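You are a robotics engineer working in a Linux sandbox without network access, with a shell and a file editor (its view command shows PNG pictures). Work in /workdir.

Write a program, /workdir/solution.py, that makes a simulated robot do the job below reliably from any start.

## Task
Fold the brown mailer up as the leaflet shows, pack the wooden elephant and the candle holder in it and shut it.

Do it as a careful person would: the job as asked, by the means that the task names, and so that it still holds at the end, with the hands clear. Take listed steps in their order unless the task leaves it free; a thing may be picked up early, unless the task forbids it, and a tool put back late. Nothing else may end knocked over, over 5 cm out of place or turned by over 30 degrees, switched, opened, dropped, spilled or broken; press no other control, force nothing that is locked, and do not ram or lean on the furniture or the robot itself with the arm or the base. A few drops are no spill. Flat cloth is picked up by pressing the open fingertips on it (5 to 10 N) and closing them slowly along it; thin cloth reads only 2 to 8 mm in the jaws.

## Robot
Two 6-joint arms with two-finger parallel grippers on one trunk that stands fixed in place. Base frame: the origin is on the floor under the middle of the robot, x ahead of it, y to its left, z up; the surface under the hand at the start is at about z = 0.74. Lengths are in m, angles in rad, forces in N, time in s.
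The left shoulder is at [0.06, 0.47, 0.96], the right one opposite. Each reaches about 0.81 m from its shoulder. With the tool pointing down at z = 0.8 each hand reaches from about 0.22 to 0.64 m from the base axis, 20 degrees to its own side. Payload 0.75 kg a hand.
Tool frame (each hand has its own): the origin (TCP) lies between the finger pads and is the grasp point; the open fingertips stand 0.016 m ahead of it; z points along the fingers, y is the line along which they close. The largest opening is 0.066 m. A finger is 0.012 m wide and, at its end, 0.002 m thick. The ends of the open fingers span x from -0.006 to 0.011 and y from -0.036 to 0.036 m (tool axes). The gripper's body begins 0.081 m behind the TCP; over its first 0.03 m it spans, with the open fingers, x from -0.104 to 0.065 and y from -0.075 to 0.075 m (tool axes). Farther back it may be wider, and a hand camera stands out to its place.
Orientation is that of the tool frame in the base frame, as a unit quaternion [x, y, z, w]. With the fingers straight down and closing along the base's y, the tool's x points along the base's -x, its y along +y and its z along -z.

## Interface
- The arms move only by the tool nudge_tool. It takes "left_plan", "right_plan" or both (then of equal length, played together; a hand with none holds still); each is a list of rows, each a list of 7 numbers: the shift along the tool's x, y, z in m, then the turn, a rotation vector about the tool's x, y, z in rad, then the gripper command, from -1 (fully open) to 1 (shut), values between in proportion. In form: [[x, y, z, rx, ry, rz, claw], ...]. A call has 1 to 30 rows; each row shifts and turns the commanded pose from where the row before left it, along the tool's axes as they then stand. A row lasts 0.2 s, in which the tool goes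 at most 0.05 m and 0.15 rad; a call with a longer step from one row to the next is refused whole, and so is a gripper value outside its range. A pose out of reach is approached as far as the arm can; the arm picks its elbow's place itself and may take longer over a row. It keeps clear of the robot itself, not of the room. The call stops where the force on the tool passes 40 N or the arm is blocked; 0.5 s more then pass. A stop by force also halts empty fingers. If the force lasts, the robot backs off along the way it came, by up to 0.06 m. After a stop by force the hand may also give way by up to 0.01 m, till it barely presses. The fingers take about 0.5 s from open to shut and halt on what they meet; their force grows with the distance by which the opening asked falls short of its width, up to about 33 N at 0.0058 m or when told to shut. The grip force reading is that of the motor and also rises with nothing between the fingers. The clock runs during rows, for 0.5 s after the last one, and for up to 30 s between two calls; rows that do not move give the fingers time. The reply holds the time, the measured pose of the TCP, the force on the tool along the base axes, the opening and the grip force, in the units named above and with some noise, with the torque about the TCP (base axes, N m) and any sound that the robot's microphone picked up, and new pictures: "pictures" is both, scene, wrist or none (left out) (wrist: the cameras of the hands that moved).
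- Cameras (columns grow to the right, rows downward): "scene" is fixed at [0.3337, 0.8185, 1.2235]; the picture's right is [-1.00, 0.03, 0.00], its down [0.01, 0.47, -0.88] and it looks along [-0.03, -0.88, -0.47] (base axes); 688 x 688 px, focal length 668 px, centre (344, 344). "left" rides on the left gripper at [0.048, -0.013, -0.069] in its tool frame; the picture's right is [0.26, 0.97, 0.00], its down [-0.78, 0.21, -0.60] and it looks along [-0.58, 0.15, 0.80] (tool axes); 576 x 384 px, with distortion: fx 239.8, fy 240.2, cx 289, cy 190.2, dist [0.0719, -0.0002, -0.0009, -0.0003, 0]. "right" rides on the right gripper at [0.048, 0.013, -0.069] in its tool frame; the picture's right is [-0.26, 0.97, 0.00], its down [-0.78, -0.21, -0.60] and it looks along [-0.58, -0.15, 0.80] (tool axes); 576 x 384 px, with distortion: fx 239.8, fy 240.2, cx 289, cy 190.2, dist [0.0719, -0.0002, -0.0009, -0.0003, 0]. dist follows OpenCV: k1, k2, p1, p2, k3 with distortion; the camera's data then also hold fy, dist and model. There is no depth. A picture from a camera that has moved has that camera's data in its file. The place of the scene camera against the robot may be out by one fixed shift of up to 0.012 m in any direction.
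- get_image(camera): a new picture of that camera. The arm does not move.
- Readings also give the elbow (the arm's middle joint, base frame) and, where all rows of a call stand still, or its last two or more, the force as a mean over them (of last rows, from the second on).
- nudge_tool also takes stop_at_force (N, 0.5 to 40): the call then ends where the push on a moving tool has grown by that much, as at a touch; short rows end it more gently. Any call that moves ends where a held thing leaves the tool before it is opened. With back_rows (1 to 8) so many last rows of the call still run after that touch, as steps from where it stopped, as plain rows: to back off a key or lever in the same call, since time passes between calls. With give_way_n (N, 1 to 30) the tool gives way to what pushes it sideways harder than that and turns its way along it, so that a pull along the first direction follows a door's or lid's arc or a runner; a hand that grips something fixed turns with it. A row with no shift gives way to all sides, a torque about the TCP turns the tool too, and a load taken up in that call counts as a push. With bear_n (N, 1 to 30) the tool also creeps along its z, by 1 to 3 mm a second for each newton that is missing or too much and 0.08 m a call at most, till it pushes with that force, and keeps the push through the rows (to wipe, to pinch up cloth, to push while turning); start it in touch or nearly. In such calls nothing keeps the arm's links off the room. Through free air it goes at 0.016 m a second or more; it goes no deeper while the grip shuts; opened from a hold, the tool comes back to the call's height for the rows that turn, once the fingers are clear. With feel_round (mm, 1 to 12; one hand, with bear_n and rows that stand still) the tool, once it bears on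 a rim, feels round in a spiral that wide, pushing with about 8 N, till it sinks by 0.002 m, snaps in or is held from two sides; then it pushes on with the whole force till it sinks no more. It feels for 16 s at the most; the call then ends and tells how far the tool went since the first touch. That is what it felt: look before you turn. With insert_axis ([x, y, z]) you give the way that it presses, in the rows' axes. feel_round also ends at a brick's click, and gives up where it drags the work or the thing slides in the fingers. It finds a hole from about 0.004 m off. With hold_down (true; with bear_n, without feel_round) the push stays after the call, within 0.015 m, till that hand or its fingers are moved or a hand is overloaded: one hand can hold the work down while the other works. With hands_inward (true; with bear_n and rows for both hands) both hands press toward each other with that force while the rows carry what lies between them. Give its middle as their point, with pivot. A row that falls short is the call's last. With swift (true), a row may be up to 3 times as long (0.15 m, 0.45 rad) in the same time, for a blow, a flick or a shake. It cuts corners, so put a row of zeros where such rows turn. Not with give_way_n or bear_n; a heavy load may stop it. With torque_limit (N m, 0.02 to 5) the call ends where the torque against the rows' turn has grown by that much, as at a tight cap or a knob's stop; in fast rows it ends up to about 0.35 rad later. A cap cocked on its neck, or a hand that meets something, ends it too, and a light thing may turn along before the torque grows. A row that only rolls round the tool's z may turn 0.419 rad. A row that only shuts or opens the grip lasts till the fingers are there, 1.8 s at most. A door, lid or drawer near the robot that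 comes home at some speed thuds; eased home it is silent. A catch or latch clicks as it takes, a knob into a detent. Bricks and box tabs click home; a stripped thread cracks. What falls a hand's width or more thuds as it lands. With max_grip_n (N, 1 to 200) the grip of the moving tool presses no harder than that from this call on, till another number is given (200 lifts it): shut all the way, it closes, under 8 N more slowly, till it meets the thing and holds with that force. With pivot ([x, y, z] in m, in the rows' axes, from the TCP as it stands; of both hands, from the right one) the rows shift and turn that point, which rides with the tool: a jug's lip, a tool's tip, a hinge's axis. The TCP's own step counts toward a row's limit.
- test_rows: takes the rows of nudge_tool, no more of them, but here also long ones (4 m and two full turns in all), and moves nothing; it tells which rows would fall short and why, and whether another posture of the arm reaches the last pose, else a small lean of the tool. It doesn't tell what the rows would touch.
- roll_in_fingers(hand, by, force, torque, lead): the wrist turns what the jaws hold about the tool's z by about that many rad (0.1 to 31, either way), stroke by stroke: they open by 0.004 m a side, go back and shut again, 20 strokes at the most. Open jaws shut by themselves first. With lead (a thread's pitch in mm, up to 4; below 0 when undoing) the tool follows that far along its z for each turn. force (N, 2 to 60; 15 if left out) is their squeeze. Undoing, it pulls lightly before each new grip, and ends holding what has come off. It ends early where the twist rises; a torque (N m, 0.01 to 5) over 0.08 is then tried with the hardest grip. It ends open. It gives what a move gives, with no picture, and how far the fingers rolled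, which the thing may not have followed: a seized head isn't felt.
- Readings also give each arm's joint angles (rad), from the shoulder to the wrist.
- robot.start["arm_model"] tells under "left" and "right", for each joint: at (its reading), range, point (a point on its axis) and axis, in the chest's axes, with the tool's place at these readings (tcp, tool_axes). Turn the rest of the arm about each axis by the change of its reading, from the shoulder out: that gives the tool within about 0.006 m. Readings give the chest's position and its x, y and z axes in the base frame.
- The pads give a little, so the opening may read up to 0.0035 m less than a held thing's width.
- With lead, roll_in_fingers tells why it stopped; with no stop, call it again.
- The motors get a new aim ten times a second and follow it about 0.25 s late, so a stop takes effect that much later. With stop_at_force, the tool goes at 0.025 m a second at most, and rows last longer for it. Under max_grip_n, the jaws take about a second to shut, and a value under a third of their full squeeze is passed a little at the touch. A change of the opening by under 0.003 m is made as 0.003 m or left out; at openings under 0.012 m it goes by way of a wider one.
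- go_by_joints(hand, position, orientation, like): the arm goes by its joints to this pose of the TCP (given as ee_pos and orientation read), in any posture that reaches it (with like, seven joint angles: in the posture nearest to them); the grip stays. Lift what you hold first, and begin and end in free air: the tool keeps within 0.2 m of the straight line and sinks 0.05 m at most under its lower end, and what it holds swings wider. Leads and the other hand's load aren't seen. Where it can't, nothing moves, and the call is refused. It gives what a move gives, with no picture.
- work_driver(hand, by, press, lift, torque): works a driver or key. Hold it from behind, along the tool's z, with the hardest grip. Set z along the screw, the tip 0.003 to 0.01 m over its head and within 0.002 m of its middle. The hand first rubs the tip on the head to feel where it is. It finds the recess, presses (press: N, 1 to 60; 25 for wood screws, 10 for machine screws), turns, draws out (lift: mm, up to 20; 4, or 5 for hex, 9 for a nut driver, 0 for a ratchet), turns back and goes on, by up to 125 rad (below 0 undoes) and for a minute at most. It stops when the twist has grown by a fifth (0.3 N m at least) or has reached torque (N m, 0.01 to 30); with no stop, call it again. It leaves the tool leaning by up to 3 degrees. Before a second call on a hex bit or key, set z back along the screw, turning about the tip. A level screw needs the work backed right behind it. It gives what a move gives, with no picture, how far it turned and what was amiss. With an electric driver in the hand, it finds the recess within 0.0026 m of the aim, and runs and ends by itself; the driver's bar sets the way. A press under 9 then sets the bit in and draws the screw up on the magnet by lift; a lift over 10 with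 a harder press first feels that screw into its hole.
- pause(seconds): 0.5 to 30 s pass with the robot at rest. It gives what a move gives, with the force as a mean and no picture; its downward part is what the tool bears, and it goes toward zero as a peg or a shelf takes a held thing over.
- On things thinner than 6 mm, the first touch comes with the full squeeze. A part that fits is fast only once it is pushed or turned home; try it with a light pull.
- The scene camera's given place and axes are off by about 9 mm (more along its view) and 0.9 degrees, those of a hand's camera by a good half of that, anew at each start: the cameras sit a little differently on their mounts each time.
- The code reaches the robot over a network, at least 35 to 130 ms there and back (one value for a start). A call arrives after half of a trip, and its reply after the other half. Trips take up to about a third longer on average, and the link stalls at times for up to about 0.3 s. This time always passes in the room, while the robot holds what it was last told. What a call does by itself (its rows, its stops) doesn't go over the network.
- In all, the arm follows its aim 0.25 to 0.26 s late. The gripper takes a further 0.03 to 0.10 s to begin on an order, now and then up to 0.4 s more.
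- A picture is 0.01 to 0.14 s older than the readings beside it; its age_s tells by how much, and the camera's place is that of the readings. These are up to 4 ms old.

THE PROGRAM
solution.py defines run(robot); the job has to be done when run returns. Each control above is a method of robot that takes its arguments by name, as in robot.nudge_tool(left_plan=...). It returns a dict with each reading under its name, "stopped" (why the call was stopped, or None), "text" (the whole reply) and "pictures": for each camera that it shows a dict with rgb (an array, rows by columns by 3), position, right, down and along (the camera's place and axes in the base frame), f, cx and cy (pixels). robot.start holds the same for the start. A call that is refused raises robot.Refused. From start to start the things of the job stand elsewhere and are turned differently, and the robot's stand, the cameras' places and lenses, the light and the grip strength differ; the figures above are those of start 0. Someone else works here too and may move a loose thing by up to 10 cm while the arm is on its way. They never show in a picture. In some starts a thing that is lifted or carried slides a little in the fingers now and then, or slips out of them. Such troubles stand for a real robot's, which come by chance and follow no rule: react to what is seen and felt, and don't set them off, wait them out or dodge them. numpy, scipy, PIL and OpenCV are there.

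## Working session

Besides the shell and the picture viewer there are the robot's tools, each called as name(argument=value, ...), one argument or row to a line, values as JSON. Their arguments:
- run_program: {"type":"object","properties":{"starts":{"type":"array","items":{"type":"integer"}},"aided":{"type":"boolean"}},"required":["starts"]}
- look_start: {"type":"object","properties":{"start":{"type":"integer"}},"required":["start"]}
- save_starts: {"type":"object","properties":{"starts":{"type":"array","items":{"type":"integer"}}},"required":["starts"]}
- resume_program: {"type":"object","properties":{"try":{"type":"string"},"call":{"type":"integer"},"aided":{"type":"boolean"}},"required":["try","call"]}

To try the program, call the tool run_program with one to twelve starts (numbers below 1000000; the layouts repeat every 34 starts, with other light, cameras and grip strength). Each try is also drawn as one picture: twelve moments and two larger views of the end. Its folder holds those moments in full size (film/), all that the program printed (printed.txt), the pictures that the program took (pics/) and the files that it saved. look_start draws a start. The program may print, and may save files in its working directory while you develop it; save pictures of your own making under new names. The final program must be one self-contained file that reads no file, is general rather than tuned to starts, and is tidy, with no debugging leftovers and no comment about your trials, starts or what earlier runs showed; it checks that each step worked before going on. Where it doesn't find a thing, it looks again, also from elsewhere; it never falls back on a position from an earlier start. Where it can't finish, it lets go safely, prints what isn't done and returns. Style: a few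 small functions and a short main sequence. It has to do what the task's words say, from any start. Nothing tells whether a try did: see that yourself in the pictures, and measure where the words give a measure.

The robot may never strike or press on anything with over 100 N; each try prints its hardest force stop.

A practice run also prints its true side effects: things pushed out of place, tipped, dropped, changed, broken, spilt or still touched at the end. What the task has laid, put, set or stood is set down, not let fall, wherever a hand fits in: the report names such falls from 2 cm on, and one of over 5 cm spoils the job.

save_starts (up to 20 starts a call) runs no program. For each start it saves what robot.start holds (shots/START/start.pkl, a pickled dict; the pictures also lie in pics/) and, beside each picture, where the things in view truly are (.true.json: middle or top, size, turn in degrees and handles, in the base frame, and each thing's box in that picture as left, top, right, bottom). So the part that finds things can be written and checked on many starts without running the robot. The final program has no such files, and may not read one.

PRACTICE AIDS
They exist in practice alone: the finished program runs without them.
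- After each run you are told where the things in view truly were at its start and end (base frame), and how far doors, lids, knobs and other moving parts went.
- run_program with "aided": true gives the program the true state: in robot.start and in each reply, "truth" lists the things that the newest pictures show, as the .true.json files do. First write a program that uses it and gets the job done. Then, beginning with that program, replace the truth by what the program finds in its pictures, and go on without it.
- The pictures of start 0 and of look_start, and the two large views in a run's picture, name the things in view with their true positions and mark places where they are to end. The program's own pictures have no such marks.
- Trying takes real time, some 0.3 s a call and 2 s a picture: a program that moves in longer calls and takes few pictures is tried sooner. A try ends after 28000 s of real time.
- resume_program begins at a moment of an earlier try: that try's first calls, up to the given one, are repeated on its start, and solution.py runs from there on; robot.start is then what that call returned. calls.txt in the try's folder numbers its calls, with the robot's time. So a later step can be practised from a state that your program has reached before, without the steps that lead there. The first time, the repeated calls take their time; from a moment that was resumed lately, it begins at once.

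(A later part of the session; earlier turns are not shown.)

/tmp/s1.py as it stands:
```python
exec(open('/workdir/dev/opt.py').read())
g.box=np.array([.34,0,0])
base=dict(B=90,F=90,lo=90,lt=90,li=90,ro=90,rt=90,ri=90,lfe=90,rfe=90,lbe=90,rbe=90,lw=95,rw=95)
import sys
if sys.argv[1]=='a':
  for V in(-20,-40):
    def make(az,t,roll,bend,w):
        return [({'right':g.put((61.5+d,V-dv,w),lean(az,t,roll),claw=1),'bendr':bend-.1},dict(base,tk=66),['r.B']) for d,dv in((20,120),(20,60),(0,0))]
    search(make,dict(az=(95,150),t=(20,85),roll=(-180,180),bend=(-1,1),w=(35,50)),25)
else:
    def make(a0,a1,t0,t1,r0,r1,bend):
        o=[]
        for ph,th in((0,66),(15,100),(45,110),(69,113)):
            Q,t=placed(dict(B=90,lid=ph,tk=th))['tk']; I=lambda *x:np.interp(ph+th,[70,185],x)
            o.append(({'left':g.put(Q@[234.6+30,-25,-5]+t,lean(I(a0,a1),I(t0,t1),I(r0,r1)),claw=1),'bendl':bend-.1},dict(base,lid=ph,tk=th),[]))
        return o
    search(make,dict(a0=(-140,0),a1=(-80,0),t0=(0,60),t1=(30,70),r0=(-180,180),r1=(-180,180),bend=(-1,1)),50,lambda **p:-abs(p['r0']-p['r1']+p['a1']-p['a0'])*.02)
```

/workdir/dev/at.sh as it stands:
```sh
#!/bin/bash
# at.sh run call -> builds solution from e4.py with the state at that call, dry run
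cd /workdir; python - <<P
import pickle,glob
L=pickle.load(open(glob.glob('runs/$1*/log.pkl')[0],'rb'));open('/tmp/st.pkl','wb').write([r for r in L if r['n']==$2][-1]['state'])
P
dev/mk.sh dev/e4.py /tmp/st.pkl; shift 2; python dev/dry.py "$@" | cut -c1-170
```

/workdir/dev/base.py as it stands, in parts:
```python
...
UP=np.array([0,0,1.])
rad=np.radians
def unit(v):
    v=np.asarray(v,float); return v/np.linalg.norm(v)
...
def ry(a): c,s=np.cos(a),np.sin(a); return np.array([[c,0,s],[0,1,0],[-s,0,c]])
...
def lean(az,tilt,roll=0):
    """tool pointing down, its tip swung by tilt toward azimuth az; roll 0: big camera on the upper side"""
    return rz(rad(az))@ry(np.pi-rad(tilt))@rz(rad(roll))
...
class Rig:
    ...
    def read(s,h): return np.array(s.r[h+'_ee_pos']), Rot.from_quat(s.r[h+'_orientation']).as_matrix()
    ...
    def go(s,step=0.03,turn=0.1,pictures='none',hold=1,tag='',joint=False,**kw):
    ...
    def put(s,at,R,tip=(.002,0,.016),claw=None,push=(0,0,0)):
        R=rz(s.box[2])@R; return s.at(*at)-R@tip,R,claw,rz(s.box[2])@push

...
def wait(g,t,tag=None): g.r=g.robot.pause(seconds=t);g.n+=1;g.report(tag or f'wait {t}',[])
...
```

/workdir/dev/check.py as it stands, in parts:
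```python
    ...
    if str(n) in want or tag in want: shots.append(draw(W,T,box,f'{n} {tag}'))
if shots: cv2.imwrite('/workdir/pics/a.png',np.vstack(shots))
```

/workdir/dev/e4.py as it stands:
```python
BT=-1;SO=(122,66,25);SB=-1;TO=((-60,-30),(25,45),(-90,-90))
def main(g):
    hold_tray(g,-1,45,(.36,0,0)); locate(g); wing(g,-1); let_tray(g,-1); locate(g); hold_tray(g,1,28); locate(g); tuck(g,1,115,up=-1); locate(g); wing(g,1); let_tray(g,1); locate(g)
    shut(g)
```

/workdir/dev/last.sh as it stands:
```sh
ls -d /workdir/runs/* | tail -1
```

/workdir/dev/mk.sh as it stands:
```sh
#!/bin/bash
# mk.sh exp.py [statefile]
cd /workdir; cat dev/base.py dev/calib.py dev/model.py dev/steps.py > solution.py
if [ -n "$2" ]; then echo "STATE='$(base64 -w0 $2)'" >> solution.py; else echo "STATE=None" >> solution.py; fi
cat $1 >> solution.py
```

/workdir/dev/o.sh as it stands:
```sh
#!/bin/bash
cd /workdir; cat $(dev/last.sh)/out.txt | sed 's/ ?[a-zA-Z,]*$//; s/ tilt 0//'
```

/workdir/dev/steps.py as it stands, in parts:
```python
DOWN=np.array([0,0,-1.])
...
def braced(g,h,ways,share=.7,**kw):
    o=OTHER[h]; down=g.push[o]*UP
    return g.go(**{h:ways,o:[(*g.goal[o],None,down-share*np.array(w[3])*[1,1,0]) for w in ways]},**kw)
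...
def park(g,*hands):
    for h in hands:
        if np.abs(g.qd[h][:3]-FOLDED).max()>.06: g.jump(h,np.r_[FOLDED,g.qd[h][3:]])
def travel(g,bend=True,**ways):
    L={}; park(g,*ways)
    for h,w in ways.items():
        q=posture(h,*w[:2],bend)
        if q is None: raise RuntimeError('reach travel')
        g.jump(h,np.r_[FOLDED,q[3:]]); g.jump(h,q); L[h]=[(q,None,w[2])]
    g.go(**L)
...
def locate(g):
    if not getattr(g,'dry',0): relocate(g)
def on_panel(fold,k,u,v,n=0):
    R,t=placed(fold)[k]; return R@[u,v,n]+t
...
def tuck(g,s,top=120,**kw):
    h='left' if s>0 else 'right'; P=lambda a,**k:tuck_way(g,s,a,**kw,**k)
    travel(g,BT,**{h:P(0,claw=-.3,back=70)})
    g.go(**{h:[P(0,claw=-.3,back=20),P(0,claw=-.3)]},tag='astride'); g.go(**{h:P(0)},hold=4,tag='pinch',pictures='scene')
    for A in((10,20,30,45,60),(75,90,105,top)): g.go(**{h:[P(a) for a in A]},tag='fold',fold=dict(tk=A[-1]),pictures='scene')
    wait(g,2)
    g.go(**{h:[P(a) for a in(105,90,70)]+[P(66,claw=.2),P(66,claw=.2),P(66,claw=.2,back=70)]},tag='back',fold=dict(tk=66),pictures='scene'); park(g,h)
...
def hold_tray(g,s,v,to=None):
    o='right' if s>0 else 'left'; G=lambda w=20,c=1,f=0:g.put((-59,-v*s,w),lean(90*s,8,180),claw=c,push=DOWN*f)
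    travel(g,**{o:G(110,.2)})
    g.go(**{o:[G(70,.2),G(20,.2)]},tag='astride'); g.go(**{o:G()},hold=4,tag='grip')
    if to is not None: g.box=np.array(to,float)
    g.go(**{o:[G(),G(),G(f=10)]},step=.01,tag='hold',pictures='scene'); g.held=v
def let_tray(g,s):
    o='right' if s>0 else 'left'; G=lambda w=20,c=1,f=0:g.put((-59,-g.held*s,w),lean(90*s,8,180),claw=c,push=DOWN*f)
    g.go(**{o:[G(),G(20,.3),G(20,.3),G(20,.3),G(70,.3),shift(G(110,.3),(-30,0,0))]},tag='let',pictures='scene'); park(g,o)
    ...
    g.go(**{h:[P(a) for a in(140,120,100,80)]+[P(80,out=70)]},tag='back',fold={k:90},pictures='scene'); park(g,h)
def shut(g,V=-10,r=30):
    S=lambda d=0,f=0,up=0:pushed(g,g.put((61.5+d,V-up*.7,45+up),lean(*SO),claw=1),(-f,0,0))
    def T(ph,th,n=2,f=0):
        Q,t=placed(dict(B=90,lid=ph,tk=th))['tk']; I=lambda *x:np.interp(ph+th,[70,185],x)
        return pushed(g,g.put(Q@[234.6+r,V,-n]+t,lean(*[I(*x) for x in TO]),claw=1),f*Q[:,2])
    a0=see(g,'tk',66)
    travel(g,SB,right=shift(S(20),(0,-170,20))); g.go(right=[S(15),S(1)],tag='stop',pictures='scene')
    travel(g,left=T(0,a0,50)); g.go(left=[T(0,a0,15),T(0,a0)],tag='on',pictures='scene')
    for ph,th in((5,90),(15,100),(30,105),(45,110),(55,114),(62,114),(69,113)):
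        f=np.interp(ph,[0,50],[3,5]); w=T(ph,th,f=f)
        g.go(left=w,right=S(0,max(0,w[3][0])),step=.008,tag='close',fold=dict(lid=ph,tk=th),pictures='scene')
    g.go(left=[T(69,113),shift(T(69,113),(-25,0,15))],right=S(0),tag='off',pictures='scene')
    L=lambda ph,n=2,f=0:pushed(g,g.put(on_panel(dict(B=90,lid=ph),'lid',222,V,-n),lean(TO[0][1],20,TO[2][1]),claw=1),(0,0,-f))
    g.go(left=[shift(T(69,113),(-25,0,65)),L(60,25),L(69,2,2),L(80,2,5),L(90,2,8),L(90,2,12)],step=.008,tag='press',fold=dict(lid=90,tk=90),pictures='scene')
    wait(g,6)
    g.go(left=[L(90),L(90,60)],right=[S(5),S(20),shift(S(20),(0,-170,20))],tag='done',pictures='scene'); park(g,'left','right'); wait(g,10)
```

```bash
cd /workdir; python - <<'E'
s=open('/tmp/s1.py').read()
s=s.replace("tk=th),[]))","tk=th),['l.tk']))").replace("lambda **p:-abs(","lambda **p:-max(0,38-np.degrees(np.arcsin(lean(p['a1'],p['t1'])[0,2])))-max(0,45-np.degrees(np.arcsin(lean(p['a0'],p['t0'])[:,2]@[-.4,0,-.91])))-abs(").replace("50,lambda","50,seed=int(sys.argv[2]),bonus=lambda")
open('/tmp/s1.py','w').write(s)
E
python /tmp/s1.py b 1 & python /tmp/s1.py b 2; wait
```

```text
885 12.7 {'a0': -11, 'a1': -1, 't0': 20, 't1': 37, 'r0': 79, 'r1': 90, 'bend': 0}
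   l.limit=-5@2 l.rail/platform=15@3 l.finger/lid=17@3 l.tip/F=21@3 l.elbow=26@0 l.sing=31@3 l.finger/F=34@3 [ 1.4  0.7  1.4  2.4 -1.  -3. ]
924 12.8 {'a0': -47, 'a1': 0, 't0': 15, 't1': 37, 'r0': 42, 'r1': 90, 'bend': 0}
   l.limit=-3@2 l.rail/platform=15@3 l.finger/lid=17@3 l.tip/F=21@3 l.elbow=28@0 l.sing=28@2 l.finger/F=34@3 [ 1.4  0.7  1.4  2.4 -1.  -2.9]
```

```bash
cd /workdir; sed -i 's/61.5+d,V-up\*.7,45+up/61.5+d,V-up*.7,38+up/; s/travel(g,left=T(0,a0,50))/travel(g,1,left=T(0,a0,50))/; s/def shut(g,V=-10/def shut(g,V=-25/' dev/steps.py; sed -i "s/SO=.*/SO=(132,58,-47);SB=-1;TO=((-20,-5),(18,40),(70,88))/; s/(.36,0,0)/(.345,0,0)/" dev/e4.py;  dev/at.sh 062 290
```

```text
FAIL reach right done 1 2 [ 0.5641  1.203   0.7745 -2.1469 -1.492   0.3186]
calls 354
3 astride (4) l.finger/F=0@3
5 hold (9) l.rail/lid=0@0 l.rail/lw=0@0
9 at (4) r.finger/rw=0@2
12 fold (6) r.finger/lid=0@2
16 let (8) l.finger/F=0@2
21 astride (4) r.finger/F=0@3
28 pinch (1) l.finger/tk=0@0
30 fold (11) r.rail/tk=8@10
37 at (4) l.finger/lw=0@2
40 fold (6) l.finger/lid=0@2
44 let (8) r.finger/F=0@2
49 stop (7) r.limit=5@6 r.finger/B=0@6
53 on (3) l.finger/tk=0@2
60 close (2) l.rail/platform=9@1
```

```bash
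cd /workdir; sed -i 's/right=\[S(5),S(20),shift(S(20),(0,-170,20))\]/right=[S(5),S(10),shift(S(15),(0,-170,20))]/; s/g.go(right=\[S(15),S(1)\]/g.go(right=[S(12),S(1)]/' dev/steps.py; dev/at.sh 062 290 | head -2
```

```text
calls 358
3 astride (4) l.finger/F=0@3
```

resume_program(
  try="062_start5",
  call=290,
  aided=true,
)

```text
start 5: the program ran to its end; ended at 827 s after 68 calls; force stops 0; side effects: none; picture: runs/064_start5/film.png
truly, at the start (base frame, m): brown mailer middle [0.315, -0.041, 0.741], turned -87.0 degrees; wooden elephant middle [0.385, 0.263, 0.748], turned -159.0 degrees; brown mailer inside top [0.319, -0.04, 0.743], turned -87.0 degrees; candle holder middle [0.342, -0.339, 0.75], turned -90.0 degrees; brown mailer right inner wall middle [0.325, -0.231, 0.741], turned to 0.0 degrees (shut 90.0, open 0.0); brown mailer right wall top middle [0.323, -0.198, 0.741], turned to 0.0 degrees (shut 90.0, open 0.0); brown mailer right back ear middle [0.409, -0.152, 0.741], turned to 0.0 degrees (shut 90.0, open 0.0); brown mailer right outer wall middle [0.321, -0.164, 0.741], turned to -0.0 degrees (shut 90.0, open 0.0); brown mailer right lid wing middle [0.498, -0.136, 0.741], turned to 0.0 degrees (shut 90.0, open 0.0); brown mailer right front ear middle [0.233, -0.161, 0.741], turned to -0.0 degrees (shut 90.0, open 0.0); brown mailer left outer wall middle [0.308, 0.083, 0.741], turned to -0.0 degrees (shut 90.0, open 0.0); brown mailer left wall top middle [0.306, 0.117, 0.741], turned to 0.0 degrees (shut 90.0, open 0.0); brown mailer left front ear middle [0.22, 0.071, 0.741], turned to -0.0 degrees (shut 90.0, open 0.0); brown mailer left inner wall middle [0.304, 0.15, 0.741], turned to 0.0 degrees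 (shut 90.0, open 0.0); brown mailer back wall middle [0.404, -0.036, 0.741], turned to -0.0 degrees (shut 90.0, open 0.0); brown mailer left back ear middle [0.397, 0.08, 0.741], turned to 0.0 degrees (shut 90.0, open 0.0)
truly, at the end (base frame, m): brown mailer middle [0.324, 0.014, 0.741], turned -94.0 degrees; wooden elephant middle [0.327, 0.056, 0.751], turned -5.0 degrees; brown mailer inside top [0.328, 0.013, 0.743], turned -94.0 degrees; candle holder middle [0.328, -0.019, 0.753], turned 86.0 degrees; brown mailer tuck flap middle [0.345, 0.012, 0.927], turned to 59.3 degrees (shut 90.0, open 0.0); brown mailer right lid wing middle [0.348, -0.078, 0.858], turned to 69.6 degrees (shut 90.0, open 0.0); brown mailer right wall top middle [0.317, -0.076, 0.803], turned to 87.6 degrees (shut 90.0, open 0.0); brown mailer left wall top middle [0.331, 0.104, 0.803], turned to 88.4 degrees (shut 90.0, open 0.0); brown mailer lid middle [0.376, 0.01, 0.86], turned to 6.3 degrees (shut 90.0, open 0.0); brown mailer right outer wall middle [0.317, -0.08, 0.772], turned to 89.6 degrees (shut 90.0, open 0.0); brown mailer right inner wall middle [0.318, -0.072, 0.773], turned to 91.7 degrees (shut 90.0, open 0.0); brown mailer left outer wall middle [0.331, 0.107, 0.772], turned to 89.5 degrees (shut 90.0, open 0.0); brown mailer left inner wall middle [0.331, 0.1, 0.773], turned to 91.0 degrees (shut 90.0, open 0.0); brown mailer right back ear middle [0.35, -0.079, 0.771], turned to 89.5 degrees (shut 90.0, open 0.0); brown mailer front wall middle [0.265, 0.018, 0.772], turned to 90.0 degrees (shut 90.0, open 0.0); brown mailer back wall middle [0.383, 0.009, 0.772], turned to 90.3 degrees (shut 90.0, open 0.0)
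truly, parts that move: brown mailer right inner wall turns from 90 (shut) to 0 (open) degrees: 0 at the start, 0 to 91.7 on the way, 91.7 at the end; brown mailer right wall top turns from 90 (shut) to 0 (open) degrees: 0 at the start, 0 to 87.6 on the way, 87.6 at the end; brown mailer right back ear turns from 90 (shut) to 0 (open) degrees: 0 at the start, 0 to 89.5 on the way, 89.5 at the end; brown mailer right outer wall turns from 90 (shut) to 0 (open) degrees: -0 at the start, -0 to 89.6 on the way, 89.6 at the end; brown mailer right lid wing turns from 90 (shut) to 0 (open) degrees: 0 at the start, 0 to 121.6 on the way, 69.6 at the end; brown mailer right front ear turns from 90 (shut) to 0 (open) degrees: -0 at the start, -0 to -0 on the way, -0 at the end; brown mailer left outer wall turns from 90 (shut) to 0 (open) degrees: -0 at the start, -0 to 89.6 on the way, 89.5 at the end; brown mailer left wall top turns from 90 (shut) to 0 (open) degrees: 0 at the start, 0 to 88.4 on the way, 88.4 at the end
```

```bash
cd /workdir; dev/o.sh; ls $(dev/last.sh)/pics | grep png | tr '\n' ' ' | sed 's/_scene.png//g'
```

```text
#294 astride |l e[-2 -2 -1] r0 F[ 2 -3  3] w27  || 
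#295 grip |l e[-2 -1 -1] r0 F[0 0 6] w2  || [0.395, 0.006, 0.741] -1
#296 hold |l e[-2  2 -1] r0 F[ 4 -9 -1] w2  || [0.334, 0.007, 0.742] 0
#300 at |r e[0 0 1] r0 F[ 8  3 -8] w0  || [0.333, 0.008, 0.742] -1 tilt 1 rw=5
#301 fold |l e[ 0  5 -1] r1 F[-3  5 -1] w2 |r e[-6  3  1] r1 F[ 9 -1 -7] w8  || [0.335, 0.009, 0.744] -1 tilt 3 F=91 B=91 lid=5 rw=40
#302 fold |l e[-2  4 -1] r1 F[-2  3 -1] w2 |r e[ 1 -3 -1] r1 F[-5 -6  5] w30  || [0.335, 0.01, 0.743] 1 tilt 1 lid=3 rw=89
#303 fold |l e[ 0  5 -1] r1 F[3 0 2] w2 |r e[ 6 -6 -1] r1 F[ -4 -11   4] w16  || [0.339, 0.015, 0.742] 5 rw=121 lid=0
#304 wait 5  || [0.339, 0.016, 0.742] 5
#305 back |r e[1 1 0] r0 F[ 6  3 -8] w30  || [0.333, 0.01, 0.742] 0 rw=71
#307 let |l e[ 0 -1  0] r0 F[  6 -10  -3] w23  || [0.333, 0.01, 0.741] 0
#312 astride |r e[-1  0  0] r0 F[1 2 2] w27  || 
#313 grip |r e[-1  0 -1] r0 F[2 3 8] w2  || [0.332, 0.01, 0.741] 0
#314 hold |r e[-1  0 -1] r0 F[ 2  1 14] w2  || [0.332, 0.01, 0.742] 0
#318 astride |l e[0 0 0] r0 F[-8  7  1] w43  || 
#319 pinch |l e[0 0 0] r0 F[-6  5  1] w2  || 
#320 fold |l e[-1 -1  0] r1 F[2 0 5] w2  || [0.332, 0.009, 0.741] 0 lid=2 tk=56
#321 fold |l e[-4  0 -1] r1 F[-7  3  7] w2  || tk=111
#322 wait 2  || 
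#323 back |l e[ 0  0 -2] r0 F[ 5 -6 -6] w26  || [0.332, 0.009, 0.742] 0 tk=62
#328 at |l e[3 0 0] r0 F[ 9 -3 -7] w0  || lw=9
#329 fold |l e[-6 -4  0] r1 F[10  1 -7] w8 |r e[-1  0 -1] r0 F[ 0  1 18] w2  || [0.332, 0.009, 0.744] 0 tilt 2 lid=6 lw=51
#330 fold |l e[ 1  2 -2] r0 F[-4  5  4] w28 |r e[-1  0 -1] r0 F[ 0 -4 14] w2  || [0.333, 0.009, 0.741] -1 lid=2 lw=98
#331 fold |l e[ 2  5 -2] r1 F[-6  9  4] w13 |r e[-1 -1 -1] r0 F[ 1 -1 16] w2  || [0.333, 0.008, 0.742] -1
#332 wait 5  || 
#333 back |l e[ 3 -1  0] r0 F[ 8 -3 -7] w30  || [0.332, 0.008, 0.742] -1 lw=90 lid=0
#335 let |r e[-1  2 -1] r0 F[ 5 10 -4] w23  || [0.332, 0.008, 0.741] -1
#340 stop |r e[-1 -1  2] r0 F[15 10 -7] w0  || [0.329, 0.009, 0.741] -1
#344 on |l e[-1  0  2] r1 F[  9 -16   2] w0  || 
#345 close |l e[0 0 3] r0 F[  6 -15   3] w0 |r e[0 0 5] r0 F[ 6  3 -4] w0  || lid=5 tk=84
#346 close |l e[3 3 4] r0 F[  5 -12   3] w0 |r e[-2  1  5] r1 F[ 6  4 -4] w0  || [0.328, 0.01, 0.741] -1 lid=10 tk=99
#347 close |l e[7 2 8] r1 F[  2 -10   4] w0 |r e[-2  3  9] r1 F[-2 -4 -1] w0  || lid=21 tk=108
#348 close |l e[11  6 -1] r1 F[ 1 -3  3] w0 |r e[-7  7  9] r2 F[-1 -1  0] w0  || [0.322, 0.011, 0.741] -2 lid=5 tk=64
#349 close |l e[13  5  0] r1 F[ 1 -2  4] w0 |r e[-9  8  9] r2 F[ 7  4 -3] w0  || [0.321, 0.011, 0.741] -2
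#350 close |l e[13  5  1] r1 F[ 0 -3  2] w0 |r e[-10   7   9] r2 F[ 6  5 -3] w0  || [0.32, 0.011, 0.741] -3
#351 close |l e[13  6  2] r1 F[ 0 -4  2] w0 |r e[-10   7   9] r2 F[ 7  3 -2] w0  || 
#352 off |l e[ 1 -1  0] r0 F[  3 -12  -5] w0 |r e[ 0  3 11] r1 F[ 2  1 -1] w0  || 
#353 press |l e[ -6   6 -15] r2 F[-2 -2  5] w0  || [0.321, 0.011, 0.741] -3 lid=11 tk=106
#354 wait 6  || tk=108
#355 done |l e[-2  0  4] r0 F[ 3 -5 -2] w0 |r e[ 1 -2  3] r0 F[11  4 -6] w0  || lid=8 tk=64
#358 wait 10  || [0.324, 0.014, 0.741] -4 lid=6 tk=59
357 361 362 363 364 366 368 375 380 381 382 384 389 390 391 392 394 396 401 405 406 407 408 409 410 411 412 413 414 416 
```

```bash
cd /workdir; d=$(dev/last.sh)/pics; cat > dev/crop.py <<'E'
import sys,cv2,numpy as np
# crop.py x0 y0 size cols scale files
x,y,n,c=map(int,sys.argv[1:5]);k=float(sys.argv[5]);L=[]
for f in sys.argv[6:]:
    im=cv2.resize(cv2.imread(f)[y:y+n,x:x+n],None,fx=k,fy=k,interpolation=cv2.INTER_CUBIC);cv2.putText(im,f.split('/')[-1][:-4],(3,14),0,.5,(0,0,255));L.append(im)
while len(L)%c:L.append(L[0]*0)
cv2.imwrite('/workdir/pics/a.png',np.vstack([np.hstack(L[i:i+c]) for i in range(0,len(L),c)]))
E
python dev/crop.py 170 200 260 4 1.6 $d/{361,362,363,364,405,406,407,408}_scene.png
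```

```text
(no output)
```

View /workdir/pics/a.png

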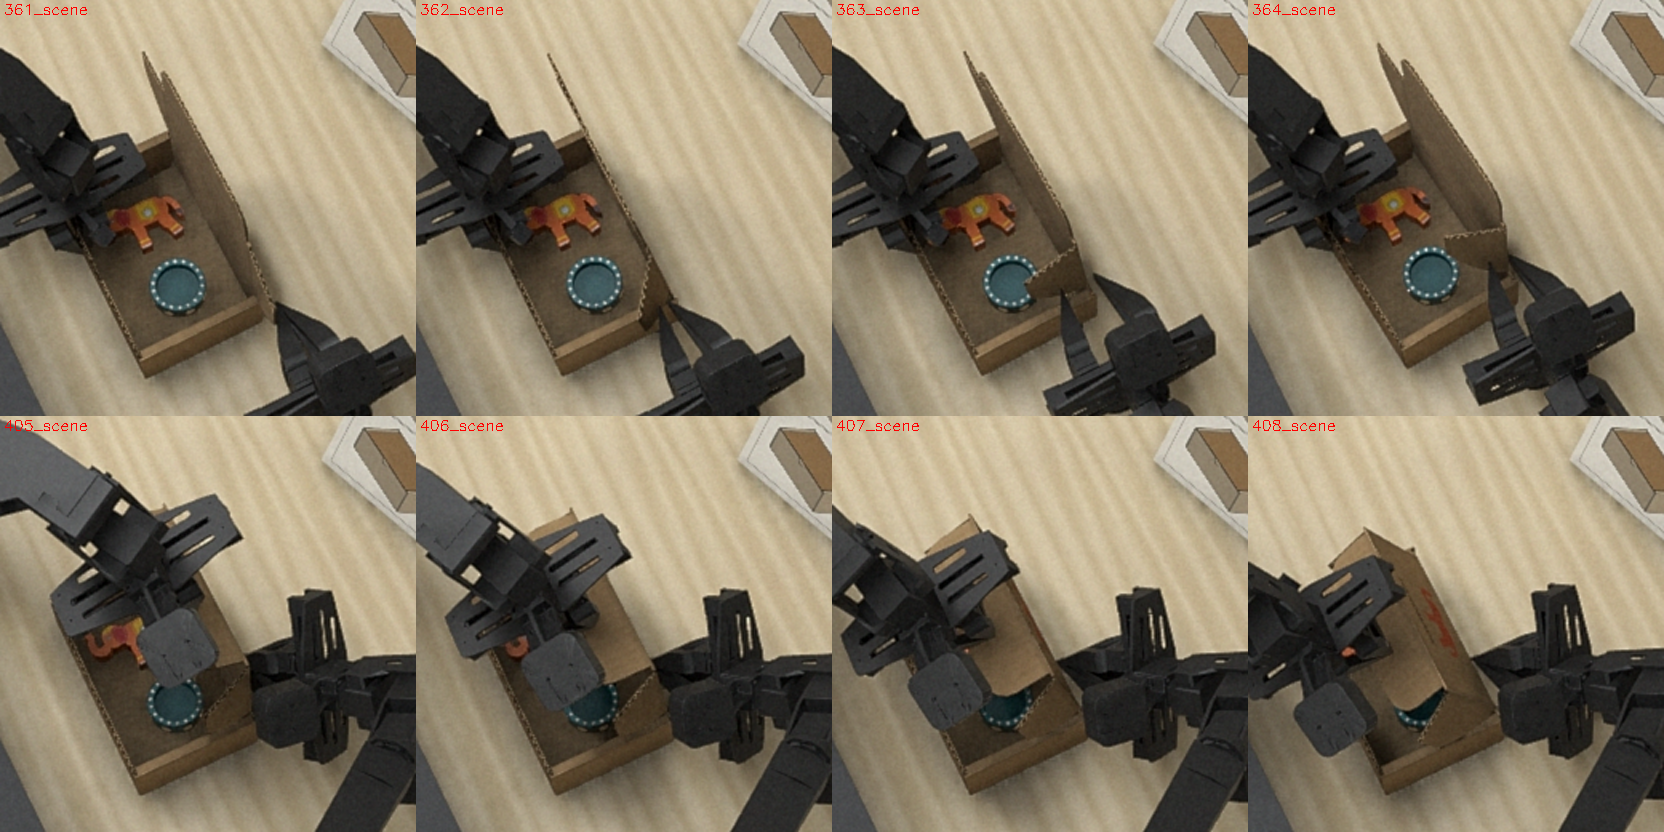

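```bash
cd /workdir; cat >> dev/steps.py <<'E'
def wing(g,s,top=160):
    h='left' if s>0 else 'right'; k=h[0]+'w'
    J=lambda u,v,gap,f=(0,0,0):g.put((u,s*v,95),lean(-90*s,78,0),(.002,-s*gap/2000,.016),1-gap/33,f)
    def P(a,f=0):
        c,n=np.cos(rad(a)),np.sin(rad(a)); u=59-28*n+2.5*c
        return J(u,82+28*c+2.5*n,np.interp(a,[30,70],[0,1])*max(0,72-u),f*np.array([-c,-s*n,0]))
    travel(g,-1,**{h:J(78,180,0)})
    g.go(**{h:[P(-35),P(0)]},tag='at')
    braced(g,h,[P(a,np.interp(a,[0,20,80,110],[2,4,3,0])) for a in(10,20,30,45,60,75,90,105,120)],step=.006,tag='fold',fold={k:120},pictures='scene')
    g.go(**{h:[J(34,54,38)]},step=.006,tag='in',fold={k:135},pictures='scene')
    g.go(**{h:[J(46,54,15)]},step=.003,hold=3,tag='nip',fold={k:160},pictures='scene')
    wait(g,5)
    g.go(**{h:[J(34,56,36),J(32,90,38),J(32,160,38)]},tag='back',fold={k:90},pictures='scene'); park(g,h)
def vee(g,ph,th,a,b,wide=0,back=0,f=0,v=15,side=30):
    fo=dict(B=90,lid=ph,tk=th); A=on_panel(fo,'lid',234.6-a,v,-1.5); B=on_panel(fo,'tk',234.6+b,v,-1.5); d=A-B; gap=min(66,np.linalg.norm(d)+wide)
    R=ry(-np.arctan2(d[2],d[0]))@lean(-90,side,VR); y=np.sign(R[0,1])
    return g.put(A+unit(d)*wide/2-R[:,2]*back,R,(.002+.0065*np.sign(-R[2,0]),y*gap/2000,.016),1-gap/33,DOWN*f)
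def shut(g):
    V=lambda *a,**k:vee(g,*a,**k)
    travel(g,VB,left=V(0,90,24,42,16,80))
    g.go(left=[V(0,90,24,42,16,40),V(3,90,24,42,16,f=3),V(3,92,24,42,f=3)],tag='on',fold=dict(tk=90),pictures='scene')
    for ph,th,a,b in((15,100,32,42),(30,105,42,40),(45,110,44,38),(55,113,44,38),(62,113,44,38),(67,113,44,38)):
        g.go(left=V(ph,th,a,b,f=4),step=.008,tag='close',fold=dict(lid=ph,tk=th),pictures='scene')
    def L(ph,t,gap=66,f=0,up=0):
        R=ry(-rad(t))@lean(-90,30,VR)
        return g.put(on_panel(dict(B=90,lid=ph),'lid',234.6-44,15,-1.5)+UP*up,R,(.002+.0065*np.sign(-R[2,0]),np.sign(R[0,1])*gap/2000,.016),1-gap/33,DOWN*f)
    g.go(left=[L(68,25,58,4),L(70,15,66,4)],step=.008,tag='off',fold=dict(lid=70),pictures='scene')
    g.go(left=[L(80,12,66,8),L(90,10,66,12)],step=.008,tag='press',fold=dict(lid=90,tk=90),pictures='scene')
    wait(g,6)
    g.go(left=[L(90,10),L(90,10,up=70)],tag='done',pictures='scene'); park(g,'left'); wait(g,10)
E
cat > dev/e4.py <<'E'
BT=-1;VR=0;VB=-1
def main(g):
    hold_tray(g,-1,45,(.375,0,0)); locate(g); wing(g,-1); let_tray(g,-1); locate(g); hold_tray(g,1,28); locate(g); tuck(g,1,115,up=-1); locate(g); wing(g,1); let_tray(g,1); locate(g)
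    shut(g)
E
for x in "VR=0;VB=-1" "VR=0;VB=1" "VR=180;VB=-1" "VR=180;VB=1"; do sed -i "s/VR=.*/$x/" dev/e4.py; echo $x; dev/at.sh 062 290 | awk '/FAIL/||$1>44'; done
```

```text
VR=0;VB=-1
FAIL reach left close 0 2 [ 1.0178  0.4685  1.8152 -3.1971 -0.2155  2.5297]
calls 344
46  (15) l.limit=1@14
47  (15) l.elbow=11@14
49 on (5) l.finger/lid=0@4
VR=0;VB=1
calls 352
47  (15) l.elbow=11@14
49 on (5) l.finger/lid=0@4
VR=180;VB=-1
FAIL reach left close 0 2 [ 1.0108  0.4661  1.8277 -3.1694 -0.2048 -0.6445]
calls 344
46  (15) l.limit=3@14
47  (15) l.elbow=16@14
49 on (5) l.finger/lid=0@4
VR=180;VB=1
calls 352
47  (15) l.elbow=16@14
49 on (5) l.finger/lid=0@4
```

```bash
cd /workdir; sed -i "s/VR=.*/VR=0;VB=1/; s/V(0,90,24,42,16,80)/X/" dev/e4.py; sed -i 's/V(0,90,24,42,16,80)/V(0,90,24,42,16,65)/' dev/steps.py; dev/at.sh 062 290 q | awk '$1>44'
```

```text
calls 352
    45  [ 0.6 -0.3  2.  -1.4 -1.3  0.5] [ 0.6 -0.3  2.   0.1  1.   2.6]
    46  [ 0.6 -0.3  2.   0.7  1.7 -0.7] [ 0.5 -0.3  2.   0.1  1.   2.6]
47  (15) l.elbow=17@14
    47  [ 0.6  1.   0.5  0.7  1.7 -0.7] [ 0.5 -0.3  2.   0.1  1.   2.6]
    48  [ 0.6  1.   0.5  0.7  1.7 -0.7] [ 0.5 -0.3  2.   0.1  1.   2.6]
49 on (4) l.finger/lid=0@3
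    49 on [ 0.7  0.8  0.9  0.7  1.4 -0.9] [ 0.5 -0.3  2.   0.1  1.   2.6]
    50 close [ 0.7  0.7  1.2  0.6  1.2 -1. ] [ 0.5 -0.3  2.   0.1  1.   2.6]
    51 close [ 0.8  0.6  1.4  0.6  1.  -1. ] [ 0.5 -0.3  2.   0.1  1.   2.6]
    52 close [ 0.9  0.5  1.6  0.5  0.6 -1. ] [ 0.5 -0.3  2.   0.1  1.   2.6]
    53 close [ 1.   0.5  1.7  0.3  0.4 -0.9] [ 0.5 -0.3  2.   0.1  1.   2.6]
    54 close [ 1.   0.5  1.8 -0.1  0.2 -0.6] [ 0.5 -0.3  2.   0.1  1.   2.6]
    55 close [ 1.   0.5  1.8 -0.4  0.2 -0.3] [ 0.5 -0.3  2.   0.1  1.   2.6]
    56 off [ 1.   0.5  1.8  0.3  0.3 -0.9] [ 0.5 -0.3  2.   0.1  1.   2.6]
    57 press [ 1.   0.5  1.8  0.5  0.3 -1. ] [ 0.5 -0.3  2.   0.1  1.   2.6]
    58 wait 6 [ 1.   0.5  1.8  0.5  0.3 -1. ] [ 0.5 -0.3  2.   0.1  1.   2.6]
    59 done [ 1.   0.4  1.7  0.3  0.5 -0.9] [ 0.5 -0.3  2.   0.1  1.   2.6]
    60  [ 0.6 -0.3  2.   0.3  0.5 -0.9] [ 0.5 -0.3  2.   0.1  1.   2.6]
    61 wait 10 [ 0.6 -0.3  2.   0.3  0.5 -0.9] [ 0.5 -0.3  2.   0.1  1.   2.6]
```

resume_program(
  try="062_start5",
  call=290,
  aided=true,
)

```text
start 5: the program ran to its end; ended at 811 s after 63 calls; force stops 0; side effects: none; picture: runs/065_start5/film.png
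truly, at the start (base frame, m): brown mailer middle [0.315, -0.041, 0.741], turned -87.0 degrees; wooden elephant middle [0.385, 0.263, 0.748], turned -159.0 degrees; brown mailer inside top [0.319, -0.04, 0.743], turned -87.0 degrees; candle holder middle [0.342, -0.339, 0.75], turned -90.0 degrees; brown mailer right inner wall middle [0.325, -0.231, 0.741], turned to 0.0 degrees (shut 90.0, open 0.0); brown mailer right wall top middle [0.323, -0.198, 0.741], turned to 0.0 degrees (shut 90.0, open 0.0); brown mailer right back ear middle [0.409, -0.152, 0.741], turned to 0.0 degrees (shut 90.0, open 0.0); brown mailer right outer wall middle [0.321, -0.164, 0.741], turned to -0.0 degrees (shut 90.0, open 0.0); brown mailer right lid wing middle [0.498, -0.136, 0.741], turned to 0.0 degrees (shut 90.0, open 0.0); brown mailer right front ear middle [0.233, -0.161, 0.741], turned to -0.0 degrees (shut 90.0, open 0.0); brown mailer left outer wall middle [0.308, 0.083, 0.741], turned to -0.0 degrees (shut 90.0, open 0.0); brown mailer left wall top middle [0.306, 0.117, 0.741], turned to 0.0 degrees (shut 90.0, open 0.0); brown mailer left front ear middle [0.22, 0.071, 0.741], turned to -0.0 degrees (shut 90.0, open 0.0); brown mailer left inner wall middle [0.304, 0.15, 0.741], turned to 0.0 degrees (shut 90.0, open 0.0); brown mailer back wall middle [0.404, -0.036, 0.741], turned to -0.0 degrees (shut 90.0, open 0.0); brown mailer left back ear middle [0.397, 0.08, 0.741], turned to 0.0 degrees (shut 90.0, open 0.0)
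truly, at the end (base frame, m): brown mailer middle [0.37, 0.003, 0.741], turned -89.0 degrees; wooden elephant middle [0.365, 0.047, 0.751], turned 0.0 degrees; brown mailer inside top [0.374, 0.003, 0.743], turned -89.0 degrees; candle holder middle [0.373, -0.03, 0.753], turned 90.0 degrees; brown mailer right lid wing middle [0.368, -0.08, 0.817], turned to 88.1 degrees (shut 90.0, open 0.0); brown mailer right wall top middle [0.371, -0.087, 0.803], turned to 87.6 degrees (shut 90.0, open 0.0); brown mailer right outer wall middle [0.371, -0.09, 0.772], turned to 89.6 degrees (shut 90.0, open 0.0); brown mailer tuck flap middle [0.308, 0.002, 0.86], turned to 51.7 degrees (shut 90.0, open 0.0); brown mailer right inner wall middle [0.371, -0.083, 0.773], turned to 91.7 degrees (shut 90.0, open 0.0); brown mailer right back ear middle [0.404, -0.087, 0.77], turned to 89.5 degrees (shut 90.0, open 0.0); brown mailer left wall top middle [0.369, 0.093, 0.803], turned to 88.3 degrees (shut 90.0, open 0.0); brown mailer lid middle [0.381, 0.003, 0.835], turned to 54.1 degrees (shut 90.0, open 0.0); brown mailer left outer wall middle [0.369, 0.097, 0.772], turned to 89.6 degrees (shut 90.0, open 0.0); brown mailer left inner wall middle [0.369, 0.089, 0.773], turned to 91.0 degrees (shut 90.0, open 0.0); brown mailer front wall middle [0.312, 0.002, 0.772], turned to 90.9 degrees (shut 90.0, open 0.0); brown mailer back wall middle [0.429, 0.004, 0.772], turned to 91.2 degrees (shut 90.0, open 0.0)
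truly, parts that move: brown mailer right inner wall turns from 90 (shut) to 0 (open) degrees: 0 at the start, 0 to 91.7 on the way, 91.7 at the end; brown mailer right wall top turns from 90 (shut) to 0 (open) degrees: 0 at the start, 0 to 87.6 on the way, 87.6 at the end; brown mailer right back ear turns from 90 (shut) to 0 (open) degrees: 0 at the start, 0 to 89.5 on the way, 89.5 at the end; brown mailer right outer wall turns from 90 (shut) to 0 (open) degrees: -0 at the start, -0 to 89.6 on the way, 89.6 at the end; brown mailer right lid wing turns from 90 (shut) to 0 (open) degrees: 0 at the start, 0 to 149.1 on the way, 88.1 at the end; brown mailer right front ear turns from 90 (shut) to 0 (open) degrees: -0 at the start, -0 to -0 on the way, -0 at the end; brown mailer left outer wall turns from 90 (shut) to 0 (open) degrees: -0 at the start, -0 to 89.6 on the way, 89.6 at the end; brown mailer left wall top turns from 90 (shut) to 0 (open) degrees: 0 at the start, 0 to 88.4 on the way, 88.3 at the end
```

```bash
cd /workdir; dev/o.sh; ls $(dev/last.sh)/pics | grep png | tr '\n' ' ' | sed 's/_scene.png//g'
```

```text
#294 astride |l e[-2 -1 -1] r0 F[ 2 -1  3] w27  || 
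#295 grip |l e[-2 -1 -1] r0 F[ 2 -2  7] w2  || [0.395, 0.005, 0.741] -1
#296 hold |l e[-1  2 -1] r0 F[  8 -11   0] w2  || [0.364, 0.006, 0.741] 0
#300 at |r e[ 1 -1  1] r0 F[ 9  3 -9] w0  || [0.363, 0.007, 0.742] 0 tilt 1 rw=4
#301 fold |l e[-1  4 -1] r1 F[ 5 -4  0] w2 |r e[ 3 -4 -1] r1 F[-6 -7  5] w38  || [0.366, 0.011, 0.742] 2 tilt 1 B=91 rw=98
#302 in |r e[ 1 -3 -1] r0 F[-6 -6  4] w39  || [0.366, 0.011, 0.742] 2 rw=129
#303 nip |r e[ 1 -2 -2] r0 F[-6 -6  4] w16  || [0.365, 0.011, 0.742] 2 rw=148
#304 wait 5  || 
#305 back |r e[0 0 2] r0 F[ 8  3 -7] w36  || [0.363, 0.009, 0.742] 0 rw=87
#307 let |l e[-1  0  1] r0 F[ 6 -9 -3] w23  || [0.363, 0.009, 0.741] 0
#312 astride |r e[ 0  0 -1] r0 F[1 2 2] w26  || 
#313 grip |r e[-1  0 -1] r0 F[2 2 8] w2  || [0.362, 0.009, 0.741] 0
#314 hold |r e[-1 -1 -1] r0 F[ 2  3 15] w2  || [0.362, 0.009, 0.742] 0
#318 astride |l e[-1 -1  0] r0 F[-8  6  0] w43  || 
#319 pinch |l e[ 0 -1  0] r0 F[-7  6  0] w2  || 
#320 fold |l e[-1 -2  0] r0 F[2 0 3] w2  || [0.362, 0.009, 0.741] 0 tk=57
#321 fold |l e[-5 -1 -2] r1 F[-6  2  6] w2  || [0.362, 0.009, 0.742] 0 lid=4 tk=110
#322 wait 2  || 
#323 back |l e[-1 -1 -1] r0 F[ 5 -6 -6] w26  || tk=62
#328 at |l e[2 2 0] r0 F[ 9 -2 -9] w0  || lid=2 lw=8
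#329 fold |l e[ 0  2 -2] r1 F[-7  7  5] w40 |r e[-1 -1 -2] r0 F[ 1 -2 14] w2  || [0.362, 0.009, 0.741] 0 lw=115
#330 in |l e[-2  1 -2] r1 F[-8  7  5] w40  || lid=0
#331 nip |l e[-1  1 -2] r0 F[-6  2  3] w16  || [0.362, 0.009, 0.742] 0
#332 wait 5  || [0.362, 0.009, 0.741] 0
#333 back |l e[2 0 1] r0 F[ 8 -2 -8] w37  || [0.362, 0.009, 0.742] 0 lw=91
#335 let |r e[2 0 0] r0 F[ 6 11 -3] w23  || [0.362, 0.009, 0.741] 0
#340 on |l e[1 1 0] r1 F[ 15 -10   2] w50  || [0.365, 0.002, 0.741] 0 lid=5 tk=87
#341 close |l e[1 1 3] r0 F[ 12 -10   2] w50  || lid=15 tk=93
#342 close |l e[1 1 5] r1 F[ 9 -8  3] w51  || lid=28 tk=98
#343 close |l e[-1  0  4] r1 F[ 5 -7  4] w50  || lid=44 tk=101
#344 close |l e[-2  0  1] r0 F[ 6 -8  1] w49  || [0.367, 0.002, 0.741] 0 lid=56
  slipped in row 3
#346 close |l e[-1  0  2] r1 F[ 0 -2  4] w48  || [0.372, 0.003, 0.741] 0 lid=64 tk=93
#347 close |l e[-1  1 -7] r3 F[ 0 -3  6] w48  || [0.375, 0.003, 0.741] 0 lid=75 rw=89 tk=82
#348 off |l e[ 0  4 -9] r1 F[-6  7  4] w66  || [0.373, 0.005, 0.741] 0 lid=78 tk=62
#349 press |l e[2 2 1] r1 F[-9 14 20] w66  || [0.372, 0.003, 0.741] 0 F=91 lid=87 tk=43
#350 wait 6  || [0.372, 0.002, 0.741] 0 tk=37
#351 done |l e[ 2  4 -3] r1 F[ 0  2 -6] w66  || [0.37, 0.003, 0.741] 1 lid=54 tk=52
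#353 wait 10  || 
357 362 363 364 366 368 375 380 381 382 384 390 391 392 394 396 401 402 403 404 405 406 407 408 409 410 412 
```

```bash
cd /workdir; sed -i 's/((15,100,32,42),(30,105,42,40),(45,110,44,38),(55,113,44,38),(62,113,44,38),(67,113,44,38))/((15,103,32,42),(30,115,42,40),(45,126,44,38),(55,128,44,38),(62,128,44,38),(67,126,44,38))/; s/g.go(left=V(ph,th,a,b,f=4)/g.go(left=V(ph,th,a,b,f=5)/' dev/steps.py; cat > dev/e4.py <<'E'
BT=-1;VR=0;VB=1
def main(g):
    locate(g); shut(g)
E
dev/at.sh 065 336
```

```text
calls 352
3 on (4) l.finger/lid=0@3
```

resume_program(
  try="065_start5",
  call=336,
  aided=true,
)

```text
start 5: the program ran to its end; ended at 812 s after 17 calls; force stops 0; side effects: none; picture: runs/066_start5/film.png
truly, at the start (base frame, m): brown mailer middle [0.315, -0.041, 0.741], turned -87.0 degrees; wooden elephant middle [0.385, 0.263, 0.748], turned -159.0 degrees; brown mailer inside top [0.319, -0.04, 0.743], turned -87.0 degrees; candle holder middle [0.342, -0.339, 0.75], turned -90.0 degrees; brown mailer right inner wall middle [0.325, -0.231, 0.741], turned to 0.0 degrees (shut 90.0, open 0.0); brown mailer right wall top middle [0.323, -0.198, 0.741], turned to 0.0 degrees (shut 90.0, open 0.0); brown mailer right back ear middle [0.409, -0.152, 0.741], turned to 0.0 degrees (shut 90.0, open 0.0); brown mailer right outer wall middle [0.321, -0.164, 0.741], turned to -0.0 degrees (shut 90.0, open 0.0); brown mailer right lid wing middle [0.498, -0.136, 0.741], turned to 0.0 degrees (shut 90.0, open 0.0); brown mailer right front ear middle [0.233, -0.161, 0.741], turned to -0.0 degrees (shut 90.0, open 0.0); brown mailer left outer wall middle [0.308, 0.083, 0.741], turned to -0.0 degrees (shut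 90.0, open 0.0); brown mailer left wall top middle [0.306, 0.117, 0.741], turned to 0.0 degrees (shut 90.0, open 0.0); brown mailer left front ear middle [0.22, 0.071, 0.741], turned to -0.0 degrees (shut 90.0, open 0.0); brown mailer left inner wall middle [0.304, 0.15, 0.741], turned to 0.0 degrees (shut 90.0, open 0.0); brown mailer back wall middle [0.404, -0.036, 0.741], turned to -0.0 degrees (shut 90.0, open 0.0); brown mailer left back ear middle [0.397, 0.08, 0.741], turned to 0.0 degrees (shut 90.0, open 0.0)
truly, at the end (base frame, m): brown mailer middle [0.351, 0.007, 0.741], turned -87.0 degrees; wooden elephant middle [0.343, 0.051, 0.751], turned 2.0 degrees; brown mailer inside top [0.355, 0.007, 0.743], turned -87.0 degrees; candle holder middle [0.356, -0.027, 0.753], turned 93.0 degrees; brown mailer right wall top middle [0.356, -0.083, 0.803], turned to 87.6 degrees (shut 90.0, open 0.0); brown mailer right outer wall middle [0.356, -0.087, 0.772], turned to 89.6 degrees (shut 90.0, open 0.0); brown mailer right lid wing middle [0.356, -0.075, 0.778], turned to 89.0 degrees (shut 90.0, open 0.0); brown mailer right inner wall middle [0.356, -0.08, 0.773], turned to 91.7 degrees (shut 90.0, open 0.0); brown mailer right back ear middle [0.388, -0.081, 0.77], turned to 89.5 degrees (shut 90.0, open 0.0); brown mailer left wall top middle [0.346, 0.097, 0.803], turned to 88.3 degrees (shut 90.0, open 0.0); brown mailer lid middle [0.352, 0.007, 0.8], turned to 91.5 degrees (shut 90.0, open 0.0); brown mailer left outer wall middle [0.346, 0.1, 0.772], turned to 89.5 degrees (shut 90.0, open 0.0); brown mailer left inner wall middle [0.346, 0.093, 0.773], turned to 91.0 degrees (shut 90.0, open 0.0); brown mailer front wall middle [0.292, 0.003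, 0.772], turned to 89.4 degrees (shut 90.0, open 0.0); brown mailer tuck flap middle [0.295, 0.004, 0.771], turned to 88.1 degrees (shut 90.0, open 0.0); brown mailer back wall middle [0.409, 0.01, 0.772], turned to 90.8 degrees (shut 90.0, open 0.0)
truly, parts that move: brown mailer right inner wall turns from 90 (shut) to 0 (open) degrees: 0 at the start, 0 to 91.7 on the way, 91.7 at the end; brown mailer right wall top turns from 90 (shut) to 0 (open) degrees: 0 at the start, 0 to 87.6 on the way, 87.6 at the end; brown mailer right back ear turns from 90 (shut) to 0 (open) degrees: 0 at the start, 0 to 89.5 on the way, 89.5 at the end; brown mailer right outer wall turns from 90 (shut) to 0 (open) degrees: -0 at the start, -0 to 89.6 on the way, 89.6 at the end; brown mailer right lid wing turns from 90 (shut) to 0 (open) degrees: 0 at the start, 0 to 149.1 on the way, 89 at the end; brown mailer right front ear turns from 90 (shut) to 0 (open) degrees: -0 at the start, -0 to -0 on the way, -0 at the end; brown mailer left outer wall turns from 90 (shut) to 0 (open) degrees: -0 at the start, -0 to 89.6 on the way, 89.5 at the end; brown mailer left wall top turns from 90 (shut) to 0 (open) degrees: 0 at the start, 0 to 88.4 on the way, 88.3 at the end
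```

```bash
cd /workdir; dev/o.sh; ls $(dev/last.sh)/pics | grep png | tr '\n' ' ' | sed 's/_scene.png//g'
```

```text
#340 on |l e[2 2 0] r1 F[16 -9  2] w50  || [0.366, 0.003, 0.741] 0 lid=5 tk=88
#341 close |l e[1 2 1] r1 F[11 -8  1] w49  || [0.365, 0.003, 0.741] 0 lid=15 tk=99
#342 close |l e[1 1 5] r1 F[ 8 -8  4] w46  || lid=28 tk=107
#343 close |l e[-2  0  4] r1 F[ 6 -7  3] w40  || [0.365, 0.002, 0.741] 0 lid=44 tk=115
  slipped in row 4
#345 close |l e[-3  2  1] r1 F[1 0 1] w38  || [0.366, 0.004, 0.741] 0 lid=56 tk=118
#346 close |l e[-2  3 -6] r3 F[ 2 -3  6] w39  || [0.37, 0.004, 0.741] 0 lid=69 tk=111
#347 close |l e[-2  1 -8] r4 F[ 0 -2  3] w41  || [0.371, 0.005, 0.741] 0 lid=75 rw=89 tk=104
#348 off |l e[ 1  3 -7] r1 F[-5  9  4] w66  || [0.353, 0.007, 0.741] 3 lid=72 tk=102
#349 press |l e[ 0  3 -3] r1 F[-6 10 18] w66  || [0.351, 0.008, 0.741] 3 lid=91 tk=88
#350 wait 6  || [0.351, 0.007, 0.741] 3
#351 done |l e[ 0  3 -5] r0 F[ 0  1 -6] w66  || 
#353 wait 10  || 
404 405 406 407 408 409 410 411 412 413 415 
```

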